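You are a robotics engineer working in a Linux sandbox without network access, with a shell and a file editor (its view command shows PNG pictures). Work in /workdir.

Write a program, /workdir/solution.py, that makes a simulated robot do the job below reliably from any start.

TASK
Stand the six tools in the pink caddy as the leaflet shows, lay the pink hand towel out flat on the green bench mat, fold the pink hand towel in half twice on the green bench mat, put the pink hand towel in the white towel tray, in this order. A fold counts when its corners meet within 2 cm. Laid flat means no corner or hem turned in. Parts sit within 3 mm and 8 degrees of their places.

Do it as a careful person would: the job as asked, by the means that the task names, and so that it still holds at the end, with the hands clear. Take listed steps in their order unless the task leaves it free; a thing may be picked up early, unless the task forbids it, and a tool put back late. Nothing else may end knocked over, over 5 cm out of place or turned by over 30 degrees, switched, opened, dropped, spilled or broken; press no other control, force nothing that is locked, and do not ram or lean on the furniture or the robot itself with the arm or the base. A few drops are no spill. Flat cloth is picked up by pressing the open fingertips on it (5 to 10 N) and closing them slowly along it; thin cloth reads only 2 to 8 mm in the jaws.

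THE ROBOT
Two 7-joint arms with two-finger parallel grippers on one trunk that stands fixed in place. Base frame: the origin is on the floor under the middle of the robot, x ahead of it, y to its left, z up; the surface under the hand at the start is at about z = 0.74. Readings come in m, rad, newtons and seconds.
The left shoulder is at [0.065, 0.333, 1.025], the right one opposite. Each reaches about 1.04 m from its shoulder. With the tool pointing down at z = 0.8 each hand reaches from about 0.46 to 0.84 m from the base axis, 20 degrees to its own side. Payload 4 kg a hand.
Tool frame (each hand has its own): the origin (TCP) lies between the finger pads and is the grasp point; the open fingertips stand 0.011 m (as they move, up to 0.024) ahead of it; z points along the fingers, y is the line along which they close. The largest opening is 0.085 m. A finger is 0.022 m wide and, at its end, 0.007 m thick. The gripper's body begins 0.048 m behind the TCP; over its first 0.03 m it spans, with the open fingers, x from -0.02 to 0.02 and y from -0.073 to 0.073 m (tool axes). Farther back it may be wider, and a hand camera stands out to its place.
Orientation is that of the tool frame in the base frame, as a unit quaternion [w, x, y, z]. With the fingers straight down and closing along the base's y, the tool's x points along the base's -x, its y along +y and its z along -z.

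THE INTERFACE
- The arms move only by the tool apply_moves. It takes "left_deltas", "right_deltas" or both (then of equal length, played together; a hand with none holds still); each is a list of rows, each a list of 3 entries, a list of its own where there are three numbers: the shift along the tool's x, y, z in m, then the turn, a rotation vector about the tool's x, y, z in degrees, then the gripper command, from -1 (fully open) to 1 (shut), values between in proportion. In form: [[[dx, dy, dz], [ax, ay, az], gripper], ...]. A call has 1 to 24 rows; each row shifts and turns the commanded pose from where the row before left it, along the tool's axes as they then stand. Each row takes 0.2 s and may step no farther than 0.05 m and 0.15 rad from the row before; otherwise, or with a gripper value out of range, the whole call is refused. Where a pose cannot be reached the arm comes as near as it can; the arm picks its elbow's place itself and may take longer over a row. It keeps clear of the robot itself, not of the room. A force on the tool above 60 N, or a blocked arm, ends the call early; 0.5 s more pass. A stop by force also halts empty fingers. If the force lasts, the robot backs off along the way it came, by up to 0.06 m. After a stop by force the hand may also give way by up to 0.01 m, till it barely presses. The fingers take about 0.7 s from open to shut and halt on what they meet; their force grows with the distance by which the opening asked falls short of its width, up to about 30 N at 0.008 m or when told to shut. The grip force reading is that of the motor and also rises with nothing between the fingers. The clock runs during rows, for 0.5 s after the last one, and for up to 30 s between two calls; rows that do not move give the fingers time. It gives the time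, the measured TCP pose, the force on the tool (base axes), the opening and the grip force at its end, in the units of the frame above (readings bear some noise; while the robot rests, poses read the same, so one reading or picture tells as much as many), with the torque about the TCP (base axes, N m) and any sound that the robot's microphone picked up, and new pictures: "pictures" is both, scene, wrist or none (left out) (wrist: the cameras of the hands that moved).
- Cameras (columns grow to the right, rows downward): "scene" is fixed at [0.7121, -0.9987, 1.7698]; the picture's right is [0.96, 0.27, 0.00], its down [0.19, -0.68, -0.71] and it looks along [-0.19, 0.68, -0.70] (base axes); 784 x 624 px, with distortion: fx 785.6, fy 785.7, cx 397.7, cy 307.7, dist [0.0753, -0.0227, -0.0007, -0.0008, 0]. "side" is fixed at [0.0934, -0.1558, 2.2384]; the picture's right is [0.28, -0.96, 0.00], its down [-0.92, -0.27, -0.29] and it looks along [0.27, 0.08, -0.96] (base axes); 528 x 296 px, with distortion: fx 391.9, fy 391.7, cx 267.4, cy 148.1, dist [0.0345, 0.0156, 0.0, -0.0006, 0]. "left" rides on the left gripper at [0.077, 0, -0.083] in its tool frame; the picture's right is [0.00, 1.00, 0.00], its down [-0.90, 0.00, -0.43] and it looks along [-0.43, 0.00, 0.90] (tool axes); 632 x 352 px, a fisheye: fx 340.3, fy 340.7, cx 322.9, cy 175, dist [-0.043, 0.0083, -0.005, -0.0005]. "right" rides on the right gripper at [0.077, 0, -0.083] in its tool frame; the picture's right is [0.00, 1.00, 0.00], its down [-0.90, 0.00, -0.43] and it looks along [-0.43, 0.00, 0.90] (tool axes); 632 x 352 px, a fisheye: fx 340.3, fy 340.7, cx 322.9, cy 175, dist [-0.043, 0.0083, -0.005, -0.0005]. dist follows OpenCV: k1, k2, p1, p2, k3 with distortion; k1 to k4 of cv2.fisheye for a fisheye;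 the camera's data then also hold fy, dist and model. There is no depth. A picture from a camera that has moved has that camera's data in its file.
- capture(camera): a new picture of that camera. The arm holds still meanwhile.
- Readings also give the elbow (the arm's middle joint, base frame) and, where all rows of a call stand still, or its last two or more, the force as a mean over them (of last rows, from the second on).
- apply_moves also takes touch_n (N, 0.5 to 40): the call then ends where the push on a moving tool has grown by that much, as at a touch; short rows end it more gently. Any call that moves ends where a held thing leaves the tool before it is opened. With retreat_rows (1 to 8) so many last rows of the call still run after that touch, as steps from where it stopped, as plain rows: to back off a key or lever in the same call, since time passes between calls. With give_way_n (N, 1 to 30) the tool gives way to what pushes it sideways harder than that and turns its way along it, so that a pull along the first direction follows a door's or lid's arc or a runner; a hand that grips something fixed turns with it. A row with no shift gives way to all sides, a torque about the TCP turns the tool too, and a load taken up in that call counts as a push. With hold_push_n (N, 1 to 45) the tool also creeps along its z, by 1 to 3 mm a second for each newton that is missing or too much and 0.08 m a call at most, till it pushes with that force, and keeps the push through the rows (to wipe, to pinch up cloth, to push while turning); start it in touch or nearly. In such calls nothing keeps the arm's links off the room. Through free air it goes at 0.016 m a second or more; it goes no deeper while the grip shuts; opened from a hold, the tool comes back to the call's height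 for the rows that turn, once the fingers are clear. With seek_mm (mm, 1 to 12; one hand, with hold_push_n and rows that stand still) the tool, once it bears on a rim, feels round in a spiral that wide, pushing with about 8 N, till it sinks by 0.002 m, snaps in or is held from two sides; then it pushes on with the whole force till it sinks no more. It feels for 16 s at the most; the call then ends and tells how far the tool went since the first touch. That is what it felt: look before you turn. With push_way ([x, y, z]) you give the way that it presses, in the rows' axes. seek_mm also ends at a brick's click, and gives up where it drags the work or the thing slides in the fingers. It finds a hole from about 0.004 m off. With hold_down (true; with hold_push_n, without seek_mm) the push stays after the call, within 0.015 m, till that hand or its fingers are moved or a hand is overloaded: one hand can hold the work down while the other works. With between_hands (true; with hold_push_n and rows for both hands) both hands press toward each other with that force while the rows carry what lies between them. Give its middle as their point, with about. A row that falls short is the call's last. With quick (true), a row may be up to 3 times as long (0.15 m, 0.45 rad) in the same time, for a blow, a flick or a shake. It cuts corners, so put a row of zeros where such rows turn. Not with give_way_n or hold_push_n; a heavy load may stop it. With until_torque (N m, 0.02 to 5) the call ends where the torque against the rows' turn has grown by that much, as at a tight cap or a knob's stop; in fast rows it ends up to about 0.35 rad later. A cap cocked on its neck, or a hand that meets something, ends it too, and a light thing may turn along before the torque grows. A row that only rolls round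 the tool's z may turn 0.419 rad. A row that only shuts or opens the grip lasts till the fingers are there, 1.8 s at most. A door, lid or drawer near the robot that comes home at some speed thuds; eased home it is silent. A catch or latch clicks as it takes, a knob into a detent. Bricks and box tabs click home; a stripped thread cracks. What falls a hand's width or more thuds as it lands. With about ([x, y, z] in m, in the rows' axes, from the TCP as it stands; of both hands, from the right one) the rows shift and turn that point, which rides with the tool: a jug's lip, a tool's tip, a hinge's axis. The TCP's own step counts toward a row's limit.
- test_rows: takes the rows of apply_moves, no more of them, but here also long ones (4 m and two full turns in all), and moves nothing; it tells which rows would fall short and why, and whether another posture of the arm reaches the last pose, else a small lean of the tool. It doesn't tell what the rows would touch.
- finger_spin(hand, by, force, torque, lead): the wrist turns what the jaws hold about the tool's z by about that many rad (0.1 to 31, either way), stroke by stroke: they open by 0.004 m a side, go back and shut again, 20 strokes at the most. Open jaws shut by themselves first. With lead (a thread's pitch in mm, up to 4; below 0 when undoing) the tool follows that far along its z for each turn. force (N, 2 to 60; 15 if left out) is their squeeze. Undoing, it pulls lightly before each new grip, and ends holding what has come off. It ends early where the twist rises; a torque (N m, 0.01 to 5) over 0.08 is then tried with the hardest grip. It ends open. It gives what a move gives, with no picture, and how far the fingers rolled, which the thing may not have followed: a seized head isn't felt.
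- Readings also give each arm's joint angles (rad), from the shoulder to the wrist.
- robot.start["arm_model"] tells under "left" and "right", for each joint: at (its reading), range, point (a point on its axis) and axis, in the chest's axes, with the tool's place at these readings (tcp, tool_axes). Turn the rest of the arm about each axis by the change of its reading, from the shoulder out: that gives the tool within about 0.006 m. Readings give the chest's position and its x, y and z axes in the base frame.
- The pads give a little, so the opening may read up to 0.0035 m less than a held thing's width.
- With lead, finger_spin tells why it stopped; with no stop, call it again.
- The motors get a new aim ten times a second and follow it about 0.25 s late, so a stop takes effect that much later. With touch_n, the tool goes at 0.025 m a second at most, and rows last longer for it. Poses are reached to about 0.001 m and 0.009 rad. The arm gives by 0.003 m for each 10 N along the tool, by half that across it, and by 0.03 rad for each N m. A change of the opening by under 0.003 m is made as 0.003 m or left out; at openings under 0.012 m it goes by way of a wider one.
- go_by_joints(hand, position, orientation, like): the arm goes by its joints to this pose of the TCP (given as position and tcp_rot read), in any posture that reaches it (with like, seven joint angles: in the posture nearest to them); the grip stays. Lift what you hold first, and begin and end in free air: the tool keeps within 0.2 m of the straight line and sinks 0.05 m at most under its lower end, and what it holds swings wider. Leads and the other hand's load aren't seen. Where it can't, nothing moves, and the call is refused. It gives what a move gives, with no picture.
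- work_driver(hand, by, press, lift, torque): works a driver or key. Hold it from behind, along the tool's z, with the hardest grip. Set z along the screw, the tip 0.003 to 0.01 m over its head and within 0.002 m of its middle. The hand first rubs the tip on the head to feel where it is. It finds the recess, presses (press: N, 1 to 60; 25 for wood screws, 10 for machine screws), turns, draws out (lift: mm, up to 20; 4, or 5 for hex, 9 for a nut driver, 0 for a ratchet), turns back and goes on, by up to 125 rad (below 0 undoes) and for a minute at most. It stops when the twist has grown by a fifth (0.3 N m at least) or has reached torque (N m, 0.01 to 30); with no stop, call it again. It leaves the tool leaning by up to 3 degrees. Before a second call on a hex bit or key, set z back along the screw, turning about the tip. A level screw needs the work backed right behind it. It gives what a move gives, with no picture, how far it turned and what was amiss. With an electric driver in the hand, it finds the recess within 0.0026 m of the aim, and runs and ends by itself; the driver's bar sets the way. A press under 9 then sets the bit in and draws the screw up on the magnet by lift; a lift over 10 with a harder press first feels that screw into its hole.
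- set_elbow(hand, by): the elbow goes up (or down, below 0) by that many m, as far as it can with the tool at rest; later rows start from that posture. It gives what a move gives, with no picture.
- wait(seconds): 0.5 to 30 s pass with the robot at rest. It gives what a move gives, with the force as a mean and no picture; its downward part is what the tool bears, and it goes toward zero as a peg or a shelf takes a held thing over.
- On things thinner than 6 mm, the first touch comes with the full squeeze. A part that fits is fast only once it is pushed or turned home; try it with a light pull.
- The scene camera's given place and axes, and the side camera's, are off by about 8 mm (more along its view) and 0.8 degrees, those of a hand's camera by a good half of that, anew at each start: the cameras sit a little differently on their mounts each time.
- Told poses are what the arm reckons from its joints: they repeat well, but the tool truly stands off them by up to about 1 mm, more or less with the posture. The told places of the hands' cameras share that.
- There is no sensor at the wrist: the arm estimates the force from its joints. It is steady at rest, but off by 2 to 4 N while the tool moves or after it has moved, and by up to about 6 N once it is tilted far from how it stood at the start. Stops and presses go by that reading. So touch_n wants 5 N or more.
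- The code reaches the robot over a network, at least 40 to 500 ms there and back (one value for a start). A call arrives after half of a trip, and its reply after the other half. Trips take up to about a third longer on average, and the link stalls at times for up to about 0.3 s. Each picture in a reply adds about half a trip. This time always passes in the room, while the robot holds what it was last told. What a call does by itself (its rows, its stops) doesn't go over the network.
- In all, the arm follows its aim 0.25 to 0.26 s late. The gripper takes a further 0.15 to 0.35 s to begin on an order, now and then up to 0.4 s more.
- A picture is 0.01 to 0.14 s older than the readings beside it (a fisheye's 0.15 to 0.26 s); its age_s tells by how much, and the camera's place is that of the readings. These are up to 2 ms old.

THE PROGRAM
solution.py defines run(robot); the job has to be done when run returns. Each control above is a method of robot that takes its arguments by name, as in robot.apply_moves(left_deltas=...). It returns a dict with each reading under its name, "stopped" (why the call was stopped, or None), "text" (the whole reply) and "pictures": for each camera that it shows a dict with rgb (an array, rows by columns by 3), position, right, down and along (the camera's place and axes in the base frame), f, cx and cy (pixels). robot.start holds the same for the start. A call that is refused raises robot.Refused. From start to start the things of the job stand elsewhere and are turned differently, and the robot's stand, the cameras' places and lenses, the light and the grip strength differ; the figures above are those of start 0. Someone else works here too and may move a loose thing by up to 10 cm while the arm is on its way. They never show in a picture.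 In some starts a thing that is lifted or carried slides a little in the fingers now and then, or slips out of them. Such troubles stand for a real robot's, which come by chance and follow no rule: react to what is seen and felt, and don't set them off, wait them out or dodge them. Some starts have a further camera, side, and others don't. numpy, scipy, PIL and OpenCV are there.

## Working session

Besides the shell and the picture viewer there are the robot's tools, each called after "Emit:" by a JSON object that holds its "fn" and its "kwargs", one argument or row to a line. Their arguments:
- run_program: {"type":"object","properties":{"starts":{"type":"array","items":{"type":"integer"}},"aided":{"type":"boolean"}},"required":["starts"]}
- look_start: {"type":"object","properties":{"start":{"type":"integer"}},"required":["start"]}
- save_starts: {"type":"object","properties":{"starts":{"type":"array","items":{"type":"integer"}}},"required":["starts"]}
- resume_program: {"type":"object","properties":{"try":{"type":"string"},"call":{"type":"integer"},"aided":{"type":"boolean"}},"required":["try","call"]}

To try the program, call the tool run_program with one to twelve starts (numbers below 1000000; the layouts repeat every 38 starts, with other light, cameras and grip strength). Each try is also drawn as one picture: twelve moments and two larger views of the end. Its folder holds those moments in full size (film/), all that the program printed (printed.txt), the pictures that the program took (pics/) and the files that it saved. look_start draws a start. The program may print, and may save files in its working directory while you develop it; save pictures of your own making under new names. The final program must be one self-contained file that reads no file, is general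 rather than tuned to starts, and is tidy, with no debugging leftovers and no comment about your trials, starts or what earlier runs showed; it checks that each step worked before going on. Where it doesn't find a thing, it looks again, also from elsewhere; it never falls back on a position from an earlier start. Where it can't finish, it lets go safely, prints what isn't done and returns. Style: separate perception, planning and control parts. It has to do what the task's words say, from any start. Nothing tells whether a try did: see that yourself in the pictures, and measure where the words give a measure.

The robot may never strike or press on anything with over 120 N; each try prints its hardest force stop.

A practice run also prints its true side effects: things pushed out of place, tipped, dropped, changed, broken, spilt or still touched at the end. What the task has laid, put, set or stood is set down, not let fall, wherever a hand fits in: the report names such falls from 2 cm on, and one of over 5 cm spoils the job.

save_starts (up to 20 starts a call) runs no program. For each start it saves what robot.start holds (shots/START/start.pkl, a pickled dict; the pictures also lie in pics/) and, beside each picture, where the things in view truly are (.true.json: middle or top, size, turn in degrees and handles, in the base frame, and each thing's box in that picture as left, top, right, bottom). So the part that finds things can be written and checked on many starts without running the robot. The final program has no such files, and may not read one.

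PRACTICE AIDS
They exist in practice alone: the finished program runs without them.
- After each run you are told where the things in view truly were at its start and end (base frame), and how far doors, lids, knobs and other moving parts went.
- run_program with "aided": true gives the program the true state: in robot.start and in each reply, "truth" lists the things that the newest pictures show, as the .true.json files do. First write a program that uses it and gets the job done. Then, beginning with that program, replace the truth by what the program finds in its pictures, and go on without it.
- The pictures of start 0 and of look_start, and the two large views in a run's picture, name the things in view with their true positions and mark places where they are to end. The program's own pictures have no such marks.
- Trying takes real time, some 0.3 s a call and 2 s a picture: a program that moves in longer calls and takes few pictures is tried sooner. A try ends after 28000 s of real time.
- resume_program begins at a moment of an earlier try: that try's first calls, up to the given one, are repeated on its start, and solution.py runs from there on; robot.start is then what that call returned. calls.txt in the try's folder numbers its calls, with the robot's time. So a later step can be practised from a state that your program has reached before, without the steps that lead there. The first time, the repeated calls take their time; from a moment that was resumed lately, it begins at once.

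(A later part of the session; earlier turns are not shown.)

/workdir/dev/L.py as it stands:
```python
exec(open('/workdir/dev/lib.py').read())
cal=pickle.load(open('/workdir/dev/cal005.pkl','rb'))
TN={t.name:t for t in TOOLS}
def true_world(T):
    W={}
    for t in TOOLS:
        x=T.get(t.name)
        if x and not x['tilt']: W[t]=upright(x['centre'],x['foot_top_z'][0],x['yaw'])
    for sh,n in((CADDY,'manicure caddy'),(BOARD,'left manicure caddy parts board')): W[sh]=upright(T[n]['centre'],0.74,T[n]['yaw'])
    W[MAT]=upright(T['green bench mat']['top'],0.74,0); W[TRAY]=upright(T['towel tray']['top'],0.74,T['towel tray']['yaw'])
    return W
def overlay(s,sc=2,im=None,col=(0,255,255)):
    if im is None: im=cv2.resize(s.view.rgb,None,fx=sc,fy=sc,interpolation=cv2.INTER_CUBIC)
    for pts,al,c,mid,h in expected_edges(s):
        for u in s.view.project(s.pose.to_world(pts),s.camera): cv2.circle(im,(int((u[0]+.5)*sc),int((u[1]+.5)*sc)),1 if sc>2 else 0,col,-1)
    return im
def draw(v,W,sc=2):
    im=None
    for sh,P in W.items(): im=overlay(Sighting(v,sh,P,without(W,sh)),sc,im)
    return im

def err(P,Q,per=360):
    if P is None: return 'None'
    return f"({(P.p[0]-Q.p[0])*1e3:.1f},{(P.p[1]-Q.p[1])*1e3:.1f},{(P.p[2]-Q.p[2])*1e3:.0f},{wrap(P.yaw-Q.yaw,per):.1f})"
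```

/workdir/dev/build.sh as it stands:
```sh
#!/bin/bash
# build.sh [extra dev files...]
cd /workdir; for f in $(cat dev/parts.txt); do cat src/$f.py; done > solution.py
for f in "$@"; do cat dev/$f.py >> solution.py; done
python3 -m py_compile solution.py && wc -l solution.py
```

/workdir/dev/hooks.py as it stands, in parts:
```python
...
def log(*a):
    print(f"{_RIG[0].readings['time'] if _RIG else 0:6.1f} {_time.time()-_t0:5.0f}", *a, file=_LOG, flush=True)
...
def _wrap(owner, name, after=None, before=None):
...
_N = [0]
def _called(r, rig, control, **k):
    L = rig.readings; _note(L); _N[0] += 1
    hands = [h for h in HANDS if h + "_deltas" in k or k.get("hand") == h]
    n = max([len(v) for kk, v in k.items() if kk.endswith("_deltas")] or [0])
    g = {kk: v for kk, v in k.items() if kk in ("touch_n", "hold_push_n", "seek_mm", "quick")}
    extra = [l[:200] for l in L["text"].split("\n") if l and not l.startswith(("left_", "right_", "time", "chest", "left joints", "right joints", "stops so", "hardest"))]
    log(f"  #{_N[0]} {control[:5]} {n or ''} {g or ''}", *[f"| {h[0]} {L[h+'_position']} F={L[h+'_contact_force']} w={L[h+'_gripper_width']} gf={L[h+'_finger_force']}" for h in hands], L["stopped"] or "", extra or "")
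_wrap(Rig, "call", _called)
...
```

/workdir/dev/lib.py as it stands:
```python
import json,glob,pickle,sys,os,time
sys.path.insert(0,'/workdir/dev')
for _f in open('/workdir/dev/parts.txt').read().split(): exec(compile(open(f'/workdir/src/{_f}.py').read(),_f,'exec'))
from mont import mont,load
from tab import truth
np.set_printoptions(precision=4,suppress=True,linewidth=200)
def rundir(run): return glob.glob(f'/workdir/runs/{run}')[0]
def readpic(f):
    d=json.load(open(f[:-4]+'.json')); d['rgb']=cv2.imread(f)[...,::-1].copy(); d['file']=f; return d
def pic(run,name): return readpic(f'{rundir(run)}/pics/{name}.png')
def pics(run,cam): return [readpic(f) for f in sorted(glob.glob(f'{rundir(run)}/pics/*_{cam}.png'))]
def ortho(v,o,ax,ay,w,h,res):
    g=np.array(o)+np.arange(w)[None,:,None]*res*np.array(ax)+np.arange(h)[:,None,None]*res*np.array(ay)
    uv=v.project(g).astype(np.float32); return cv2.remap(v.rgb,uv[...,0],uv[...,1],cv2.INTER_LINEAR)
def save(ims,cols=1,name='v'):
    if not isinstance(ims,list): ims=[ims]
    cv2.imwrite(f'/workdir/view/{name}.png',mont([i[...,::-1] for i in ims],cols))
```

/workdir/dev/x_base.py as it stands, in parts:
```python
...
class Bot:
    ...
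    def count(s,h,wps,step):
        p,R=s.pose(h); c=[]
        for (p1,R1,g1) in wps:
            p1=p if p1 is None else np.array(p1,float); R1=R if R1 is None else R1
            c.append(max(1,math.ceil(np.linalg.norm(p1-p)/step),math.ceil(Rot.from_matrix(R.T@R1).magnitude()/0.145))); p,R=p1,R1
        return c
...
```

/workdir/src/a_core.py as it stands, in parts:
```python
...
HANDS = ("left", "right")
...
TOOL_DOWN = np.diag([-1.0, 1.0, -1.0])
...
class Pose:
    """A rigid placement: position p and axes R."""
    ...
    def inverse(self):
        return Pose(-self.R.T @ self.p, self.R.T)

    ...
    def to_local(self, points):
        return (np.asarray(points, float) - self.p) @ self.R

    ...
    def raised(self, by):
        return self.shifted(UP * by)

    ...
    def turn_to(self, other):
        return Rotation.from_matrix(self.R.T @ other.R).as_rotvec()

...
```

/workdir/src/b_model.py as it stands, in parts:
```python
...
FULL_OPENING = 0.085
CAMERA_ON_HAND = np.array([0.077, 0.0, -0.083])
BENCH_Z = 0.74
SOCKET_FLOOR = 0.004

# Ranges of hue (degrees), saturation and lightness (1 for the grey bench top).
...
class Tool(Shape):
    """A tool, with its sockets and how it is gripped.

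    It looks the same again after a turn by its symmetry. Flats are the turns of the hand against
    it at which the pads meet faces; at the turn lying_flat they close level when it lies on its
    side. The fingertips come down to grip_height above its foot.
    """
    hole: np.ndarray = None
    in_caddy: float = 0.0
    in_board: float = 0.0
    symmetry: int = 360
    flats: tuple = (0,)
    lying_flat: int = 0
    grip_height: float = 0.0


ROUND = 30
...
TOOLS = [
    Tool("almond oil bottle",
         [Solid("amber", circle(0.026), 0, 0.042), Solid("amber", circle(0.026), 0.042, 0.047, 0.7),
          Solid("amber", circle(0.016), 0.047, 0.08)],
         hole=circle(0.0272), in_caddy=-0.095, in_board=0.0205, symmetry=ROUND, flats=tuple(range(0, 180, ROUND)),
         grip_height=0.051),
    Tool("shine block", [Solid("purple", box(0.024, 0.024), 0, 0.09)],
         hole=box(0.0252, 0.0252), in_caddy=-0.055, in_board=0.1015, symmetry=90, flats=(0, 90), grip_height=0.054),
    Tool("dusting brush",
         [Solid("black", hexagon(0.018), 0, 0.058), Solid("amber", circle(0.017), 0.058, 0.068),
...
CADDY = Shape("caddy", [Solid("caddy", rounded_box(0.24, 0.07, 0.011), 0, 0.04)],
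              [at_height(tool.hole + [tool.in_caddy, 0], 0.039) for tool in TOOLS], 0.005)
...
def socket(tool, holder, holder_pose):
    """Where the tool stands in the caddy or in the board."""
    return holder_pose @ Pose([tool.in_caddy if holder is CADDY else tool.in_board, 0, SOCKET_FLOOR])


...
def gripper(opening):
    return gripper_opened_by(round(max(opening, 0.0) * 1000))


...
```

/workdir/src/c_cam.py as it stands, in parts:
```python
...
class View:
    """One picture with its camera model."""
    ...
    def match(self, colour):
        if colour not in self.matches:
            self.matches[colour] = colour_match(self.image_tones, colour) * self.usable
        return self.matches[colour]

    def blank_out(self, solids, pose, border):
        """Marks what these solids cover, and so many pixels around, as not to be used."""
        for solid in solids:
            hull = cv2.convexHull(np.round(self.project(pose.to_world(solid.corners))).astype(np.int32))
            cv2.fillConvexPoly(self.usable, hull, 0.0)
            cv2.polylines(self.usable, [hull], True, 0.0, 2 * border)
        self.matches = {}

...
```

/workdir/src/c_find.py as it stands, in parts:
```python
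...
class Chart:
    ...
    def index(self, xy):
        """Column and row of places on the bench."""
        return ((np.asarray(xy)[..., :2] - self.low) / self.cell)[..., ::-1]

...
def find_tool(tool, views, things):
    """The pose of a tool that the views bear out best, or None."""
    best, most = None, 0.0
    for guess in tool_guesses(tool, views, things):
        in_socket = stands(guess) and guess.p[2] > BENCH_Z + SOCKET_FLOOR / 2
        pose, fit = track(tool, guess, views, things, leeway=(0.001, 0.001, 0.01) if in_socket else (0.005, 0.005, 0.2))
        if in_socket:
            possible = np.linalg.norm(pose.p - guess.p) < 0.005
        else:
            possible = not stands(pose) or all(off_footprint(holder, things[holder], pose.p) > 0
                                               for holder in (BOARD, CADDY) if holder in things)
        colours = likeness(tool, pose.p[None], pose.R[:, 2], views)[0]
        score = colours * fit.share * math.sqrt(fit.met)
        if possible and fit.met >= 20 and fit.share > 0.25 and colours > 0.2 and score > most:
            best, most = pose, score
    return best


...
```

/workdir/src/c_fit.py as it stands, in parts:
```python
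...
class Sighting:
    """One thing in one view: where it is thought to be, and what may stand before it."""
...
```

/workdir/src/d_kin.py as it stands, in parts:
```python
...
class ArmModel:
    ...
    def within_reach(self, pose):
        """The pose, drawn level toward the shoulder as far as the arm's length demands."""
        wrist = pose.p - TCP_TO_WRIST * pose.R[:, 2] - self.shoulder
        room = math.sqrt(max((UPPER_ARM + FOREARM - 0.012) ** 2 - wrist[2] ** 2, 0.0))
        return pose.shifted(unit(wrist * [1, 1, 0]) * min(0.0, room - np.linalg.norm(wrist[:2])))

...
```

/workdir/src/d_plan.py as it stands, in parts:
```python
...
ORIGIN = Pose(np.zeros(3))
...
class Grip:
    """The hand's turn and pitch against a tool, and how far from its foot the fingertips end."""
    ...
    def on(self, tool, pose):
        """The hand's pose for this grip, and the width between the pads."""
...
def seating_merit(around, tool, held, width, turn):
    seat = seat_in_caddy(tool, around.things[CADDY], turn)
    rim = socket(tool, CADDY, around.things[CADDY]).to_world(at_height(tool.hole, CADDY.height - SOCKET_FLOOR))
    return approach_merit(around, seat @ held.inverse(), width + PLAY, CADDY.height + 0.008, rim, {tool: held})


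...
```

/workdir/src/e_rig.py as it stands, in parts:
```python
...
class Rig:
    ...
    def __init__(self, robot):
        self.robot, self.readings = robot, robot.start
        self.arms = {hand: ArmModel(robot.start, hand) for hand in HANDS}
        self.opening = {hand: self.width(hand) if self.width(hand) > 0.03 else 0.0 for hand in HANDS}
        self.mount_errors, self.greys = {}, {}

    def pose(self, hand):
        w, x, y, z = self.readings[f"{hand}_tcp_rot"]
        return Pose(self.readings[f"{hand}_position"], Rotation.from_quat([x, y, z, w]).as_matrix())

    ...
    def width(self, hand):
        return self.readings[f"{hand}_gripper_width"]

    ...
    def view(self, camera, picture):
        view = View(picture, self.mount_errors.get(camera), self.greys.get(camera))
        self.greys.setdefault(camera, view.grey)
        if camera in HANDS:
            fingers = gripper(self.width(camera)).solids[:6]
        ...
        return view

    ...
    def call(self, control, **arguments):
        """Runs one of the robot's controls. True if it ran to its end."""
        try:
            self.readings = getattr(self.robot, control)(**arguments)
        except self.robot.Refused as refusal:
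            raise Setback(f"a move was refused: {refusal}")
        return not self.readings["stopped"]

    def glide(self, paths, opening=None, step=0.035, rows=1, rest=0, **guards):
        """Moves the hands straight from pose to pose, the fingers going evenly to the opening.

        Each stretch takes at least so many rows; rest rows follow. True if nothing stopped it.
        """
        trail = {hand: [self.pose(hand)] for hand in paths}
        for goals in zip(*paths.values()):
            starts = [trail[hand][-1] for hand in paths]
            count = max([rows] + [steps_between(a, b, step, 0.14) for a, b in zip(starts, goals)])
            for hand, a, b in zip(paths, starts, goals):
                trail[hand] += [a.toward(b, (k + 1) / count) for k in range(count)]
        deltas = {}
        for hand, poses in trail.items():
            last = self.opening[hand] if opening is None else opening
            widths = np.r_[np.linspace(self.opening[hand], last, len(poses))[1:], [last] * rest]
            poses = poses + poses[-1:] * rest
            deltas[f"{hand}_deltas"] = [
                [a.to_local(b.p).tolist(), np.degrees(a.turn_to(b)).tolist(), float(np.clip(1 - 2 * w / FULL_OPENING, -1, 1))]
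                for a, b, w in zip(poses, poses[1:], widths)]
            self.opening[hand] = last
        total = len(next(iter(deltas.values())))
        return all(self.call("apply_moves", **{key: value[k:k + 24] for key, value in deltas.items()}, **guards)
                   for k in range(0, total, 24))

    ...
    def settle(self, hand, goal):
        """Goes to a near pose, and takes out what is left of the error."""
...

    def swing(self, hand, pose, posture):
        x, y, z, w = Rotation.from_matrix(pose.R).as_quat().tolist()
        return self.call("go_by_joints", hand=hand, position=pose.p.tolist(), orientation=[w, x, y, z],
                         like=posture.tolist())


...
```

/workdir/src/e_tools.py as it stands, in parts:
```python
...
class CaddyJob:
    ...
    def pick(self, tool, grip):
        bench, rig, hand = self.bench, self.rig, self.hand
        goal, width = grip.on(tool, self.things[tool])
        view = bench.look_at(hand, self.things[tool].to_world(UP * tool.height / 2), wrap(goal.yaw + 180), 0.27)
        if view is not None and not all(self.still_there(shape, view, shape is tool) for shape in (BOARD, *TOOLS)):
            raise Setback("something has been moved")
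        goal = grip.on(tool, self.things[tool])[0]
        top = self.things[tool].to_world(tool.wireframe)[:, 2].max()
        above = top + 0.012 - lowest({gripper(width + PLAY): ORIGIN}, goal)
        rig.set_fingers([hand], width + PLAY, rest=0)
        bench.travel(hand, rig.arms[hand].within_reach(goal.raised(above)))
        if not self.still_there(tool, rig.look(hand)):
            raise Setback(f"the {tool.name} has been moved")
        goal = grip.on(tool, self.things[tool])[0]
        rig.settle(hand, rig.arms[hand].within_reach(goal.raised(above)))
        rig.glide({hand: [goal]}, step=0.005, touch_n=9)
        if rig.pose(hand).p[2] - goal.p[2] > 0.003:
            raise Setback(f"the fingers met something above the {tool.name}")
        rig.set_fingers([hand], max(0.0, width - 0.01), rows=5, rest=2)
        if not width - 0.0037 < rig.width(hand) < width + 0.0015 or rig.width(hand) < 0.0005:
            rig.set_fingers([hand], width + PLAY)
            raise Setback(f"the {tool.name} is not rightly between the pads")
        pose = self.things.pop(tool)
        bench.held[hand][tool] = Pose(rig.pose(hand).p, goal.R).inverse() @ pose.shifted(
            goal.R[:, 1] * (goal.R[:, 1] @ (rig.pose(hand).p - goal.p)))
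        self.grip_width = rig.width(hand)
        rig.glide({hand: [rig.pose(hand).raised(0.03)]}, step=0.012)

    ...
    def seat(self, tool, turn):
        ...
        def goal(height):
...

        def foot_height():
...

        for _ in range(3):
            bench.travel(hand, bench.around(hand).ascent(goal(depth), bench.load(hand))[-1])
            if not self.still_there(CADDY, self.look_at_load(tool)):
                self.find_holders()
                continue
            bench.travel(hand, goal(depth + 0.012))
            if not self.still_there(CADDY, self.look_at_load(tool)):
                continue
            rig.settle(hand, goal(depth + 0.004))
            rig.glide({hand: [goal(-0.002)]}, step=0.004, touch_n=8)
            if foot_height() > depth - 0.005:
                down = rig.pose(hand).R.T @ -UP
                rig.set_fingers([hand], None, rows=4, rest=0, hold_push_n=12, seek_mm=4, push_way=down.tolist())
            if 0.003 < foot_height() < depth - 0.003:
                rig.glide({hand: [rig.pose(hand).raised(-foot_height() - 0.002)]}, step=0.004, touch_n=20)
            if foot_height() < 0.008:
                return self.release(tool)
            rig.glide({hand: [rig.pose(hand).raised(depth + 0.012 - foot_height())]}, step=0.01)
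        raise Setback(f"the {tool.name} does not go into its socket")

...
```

View /workdir/view/v.png

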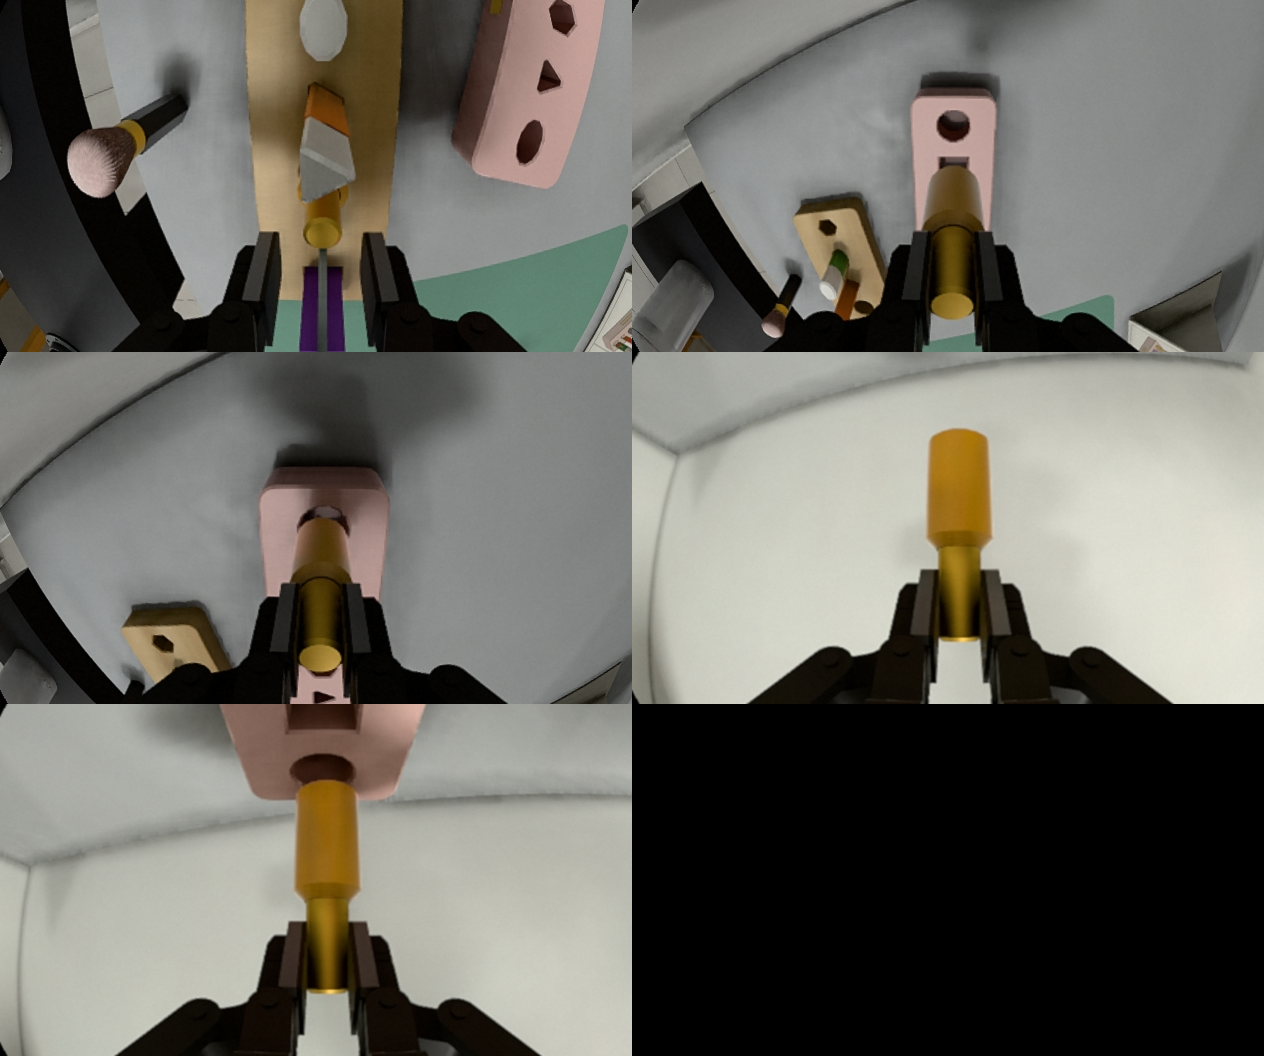

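```bash
cd /workdir && cat > dev/t4.py <<'E'
exec(open('/workdir/dev/L.py').read())
CAMR=np.array([[0,1,0],[-0.9,0,-0.43],[-0.43,0,0.9]]).T
def handof(p):
    v=View(p); u,_,w=np.linalg.svd(CAMR); C=Pose(CAMERA_ON_HAND,u@w)
    return v.told@C.inverse()
if __name__=='__main__':
    ims=[]
    for run,names,me,held in [('006_start0',['038','040'],[1,-3.7,2.4,6.2,.5,-1],Pose([0,0,0.075],TOOL_DOWN)),('006_start10',['065','067'],None,None)]:
        if me is None:
            l=[x for x in open(rundir(run)+'/log.txt') if 'calibrate' in x][0]; me=[float(t) for t in l.split('[')[1].split(']')[0].split()][:6]
            hand,w=Grip(0,-48,0.051).on(TOOLS[0],ORIGIN); held=hand.inverse()
        g=View(pic(run,'000_left')).grey
        for n in names:
            p=pic(run,n+'_left'); v=View(p,np.array(me)*1e-3,g); H=handof(p); v.blank_out(gripper(0.016).solids[:6],H,3)
            s=Sighting(v,TOOLS[0],H@held); im=overlay(s,4); ims.append(im[:1400,900:1700][::2,::2] if 0 else cv2.resize(im[:1400,900:1700],None,fx=.5,fy=.5,interpolation=cv2.INTER_AREA))
            m=(v.match('amber')*255).astype(np.uint8); ims.append(cv2.resize(np.dstack([m]*3)[:350,225:425],None,fx=2,fy=2))
            h,s_,l=v.image_tones; print(v.grey,[(round(float(h[r,322])),round(float(s_[r,322]),2),round(float(l[r,322]),2)) for r in range(90,330,20)])
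    save(ims,4)
E
python3 dev/t4.py
```

```text
[4.9489 4.9596 4.9447] [(9, 0.27, 0.49), (5, 0.18, 1.04), (9, 0.65, 0.21), (5, 0.17, 1.42), (36, 0.58, 0.68), (38, 0.69, 0.66), (38, 0.71, 0.65), (43, 0.83, 0.66), (44, 0.81, 0.75), (45, 0.8, 0.75), (46, 0.78, 0.83), (43, 0.65, 1.14)]
[4.9178 4.9285 4.9136] [(23, 0.05, 0.37), (18, 0.23, 0.12), (12, 0.36, 0.45), (15, 0.41, 0.55), (36, 0.77, 0.63), (39, 0.78, 0.61), (38, 0.71, 0.66), (42, 0.85, 0.58), (45, 0.83, 0.64), (45, 0.83, 0.65), (45, 0.78, 0.83), (42, 0.63, 1.24)]
[5.3284 5.3333 5.2819] [(39, 0.78, 0.87), (41, 0.82, 0.86), (40, 0.82, 0.84), (39, 0.8, 0.8), (39, 0.8, 0.8), (42, 0.89, 0.59), (44, 0.77, 0.84), (45, 0.79, 0.74), (45, 0.83, 0.6), (46, 0.84, 0.48), (42, 0.17, 0.98), (53, 0.01, 0.99)]
[5.2321 5.237  5.1856] [(40, 0.9, 0.8), (40, 0.88, 0.83), (38, 0.84, 0.8), (38, 0.78, 0.82), (38, 0.77, 0.83), (41, 0.89, 0.63), (44, 0.78, 0.86), (44, 0.81, 0.75), (45, 0.84, 0.61), (43, 0.85, 0.52), (44, 0.19, 0.96), (82, 0.02, 0.98)]
```

View /workdir/view/v.png

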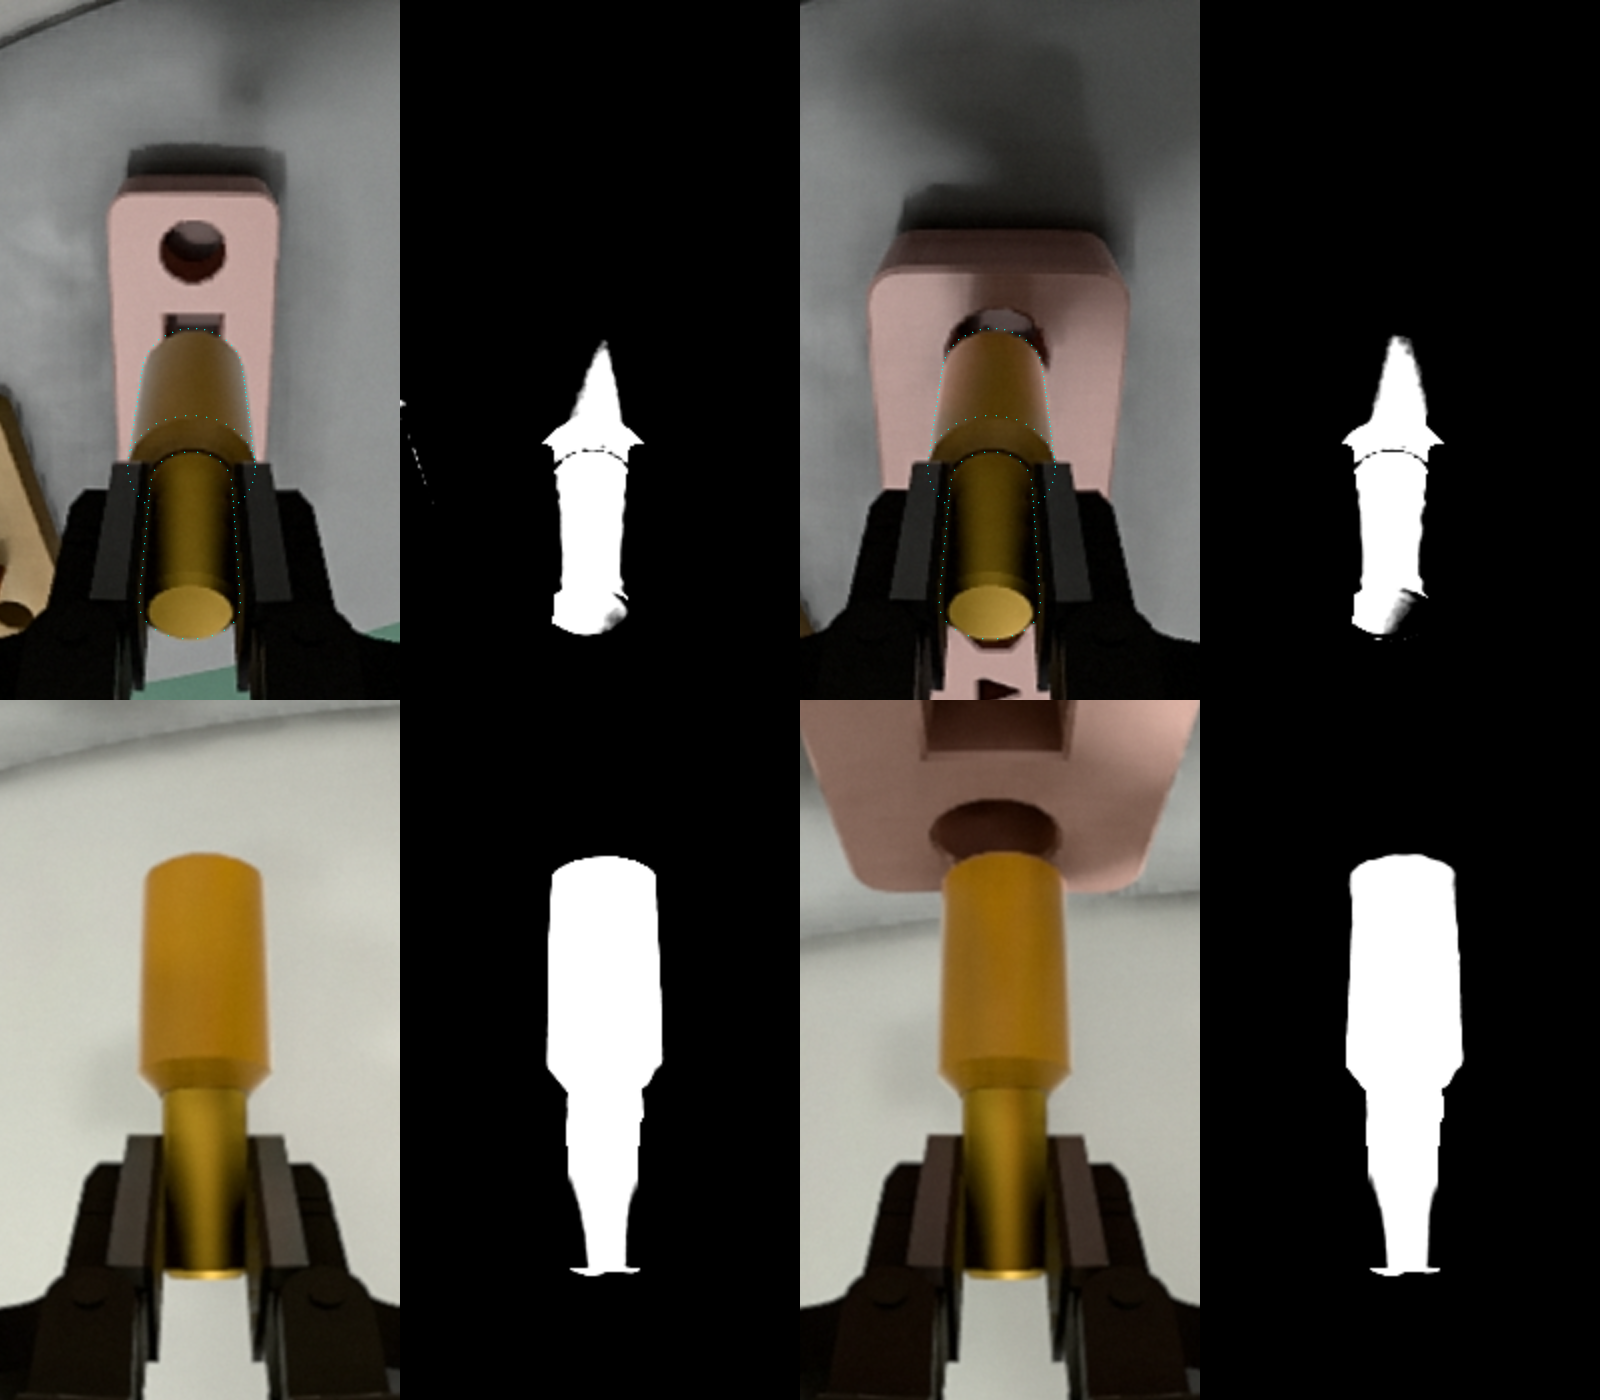

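```bash
cd /workdir && python3 - <<'E'
import re
def sub(f,a,b,n=1):
    s=open(f).read(); assert s.count(a)>=1,(f,a); open(f,'w').write(s.replace(a,b) if n==0 else s.replace(a,b,n))
sub('src/b_model.py','SOCKET_FLOOR = 0.004\n','BOARD_FLOOR, CADDY_FLOOR = 0.004, 0.012\n')
sub('src/b_model.py','''    return holder_pose @ Pose([tool.in_caddy if holder is CADDY else tool.in_board, 0, SOCKET_FLOOR])''',
'''    return holder_pose @ Pose([tool.in_caddy, 0, CADDY_FLOOR] if holder is CADDY else [tool.in_board, 0, BOARD_FLOOR])''')
sub('src/b_model.py','''    side. The fingertips come down to grip_height above its foot.
''','''    side. The fingertips come down to grip_height above its foot, and it gives by up to squash.
''')
sub('src/b_model.py','''    grip_height: float = 0.0
''','''    grip_height: float = 0.0
    squash: float = 0.0037
''')
sub('src/b_model.py','flats=(0, 90), grip_height=0.054),','flats=(0, 90),\n         grip_height=0.054, squash=0.008),')
sub('src/c_find.py','SOCKET_FLOOR','BOARD_FLOOR',0)
sub('src/d_plan.py','SOCKET_FLOOR','CADDY_FLOOR',0)
sub('src/d_plan.py','CADDY.height + 0.008, rim','CADDY.height, rim')
sub('src/e_tools.py','SOCKET_FLOOR','CADDY_FLOOR',0)
sub('src/e_tools.py','width - 0.0037 <','width - tool.squash <')
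sub('src/e_rig.py','''        self.mount_errors, self.greys = {}, {}
''','''        self.aims = {hand: self.pose(hand) for hand in HANDS}
        self.mount_errors, self.greys = {}, {}
''')
sub('src/e_rig.py','''        return not self.readings["stopped"]
''','''        for hand, aim in self.aims.items():
            now = self.pose(hand)
            if self.readings["stopped"] or np.linalg.norm(aim.p - now.p) + 0.1 * np.linalg.norm(aim.turn_to(now)) > 0.004:
                self.aims[hand] = now
        return not self.readings["stopped"]
''')
sub('src/e_rig.py','trail = {hand: [self.pose(hand)] for hand in paths}','trail = {hand: [self.aims[hand]] for hand in paths}')
s=open('src/e_rig.py').read()
a=s.index('        deltas = {}\n'); b=s.index('    def swing(')
s=s[:a]+'''        widths = {}
        for hand, poses in trail.items():
            last = self.opening[hand] if opening is None else opening
            widths[hand] = np.r_[np.linspace(self.opening[hand], last, len(poses)), [last] * rest]
            poses += poses[-1:] * rest
        return all(self.play({hand: (trail[hand][k:k + 25], widths[hand][k + 1:k + 25]) for hand in paths}, **guards)
                   for k in range(0, len(poses) - 1, 24))

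    def play(self, moves, **guards):
        """One call of apply_moves: for each hand its poses, and the openings from the second pose on."""
        rows = {}
        for hand, (poses, widths) in moves.items():
            grips = np.clip(1 - 2 * widths / FULL_OPENING, -1, 1).tolist()
            rows[f"{hand}_deltas"] = [[a.to_local(b.p).tolist(), np.degrees(a.turn_to(b)).tolist(), grip]
                                      for a, b, grip in zip(poses, poses[1:], grips)]
            self.aims[hand], self.opening[hand] = poses[-1], widths[-1]
        return self.call("apply_moves", **rows, **guards)

    def set_fingers(self, hands, opening, rows=1, rest=1, **guards):
        return self.glide({hand: [self.aims[hand]] for hand in hands}, opening, rows=rows, rest=rest, **guards)

'''+s[b:]
s=s.replace('''        return self.call("go_by_joints"''','''        self.aims[hand] = pose
        return self.call("go_by_joints"''')
open('src/e_rig.py','w').write(s)
sub('src/e_tools.py','''        rig.settle(hand, rig.arms[hand].within_reach(goal.raised(above)))
        rig.glide({hand: [goal]}, step=0.005, touch_n=9)''','''        rig.glide({hand: [rig.arms[hand].within_reach(goal.raised(above)), goal]}, step=0.005, touch_n=9)''')
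sub('src/e_tools.py','''            rig.settle(hand, goal(depth + 0.004))
            rig.glide({hand: [goal(-0.002)]}, step=0.004, touch_n=8)''','''            rig.glide({hand: [goal(depth + 0.006), goal(-0.002)]}, step=0.004, touch_n=8)''')
sub('src/e_tools.py','if foot_height() < 0.008:','if foot_height() < 0.012:')
sub('dev/hooks.py','''{L[h+'_position']} F=''','''{L[h+'_position']} e={((rig.pose(h).p-rig.aims[h].p)*1e3).round(1)} {np.degrees(rig.aims[h].turn_to(rig.pose(h))).round(1)} F=''')
sub('dev/hooks.py','L["stopped"] or "", extra or "")','(L["stopped"] or "")[:60], [x for x in extra if not x.startswith("stopped in row")] or "")')
open('dev/hooks.py','a').write('''
import pickle as _pk
def _viewed(r, rig, camera, picture): r.src = (dict(picture), rig.mount_errors.get(camera), rig.greys.get(camera), rig.width(camera) if camera in HANDS else None, (rig.pose(camera).p, rig.pose(camera).R) if camera in HANDS else None)
_wrap(Rig, "view", _viewed)
def _dump(kind, **k):
    with open(f"d{_N[0]:03d}_{kind}.pkl", "wb") as f: _pk.dump(dict(k, truth=dict(_T)), f)
_wrap(G, "find_held", lambda r, tool, held, hand, view: _dump("held", tool=tool.name, held=(held.p, held.R), hand=(hand.p, hand.R), view=view.src))
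''')
E
dev/build.sh hooks
```

```text
1574 solution.py
```

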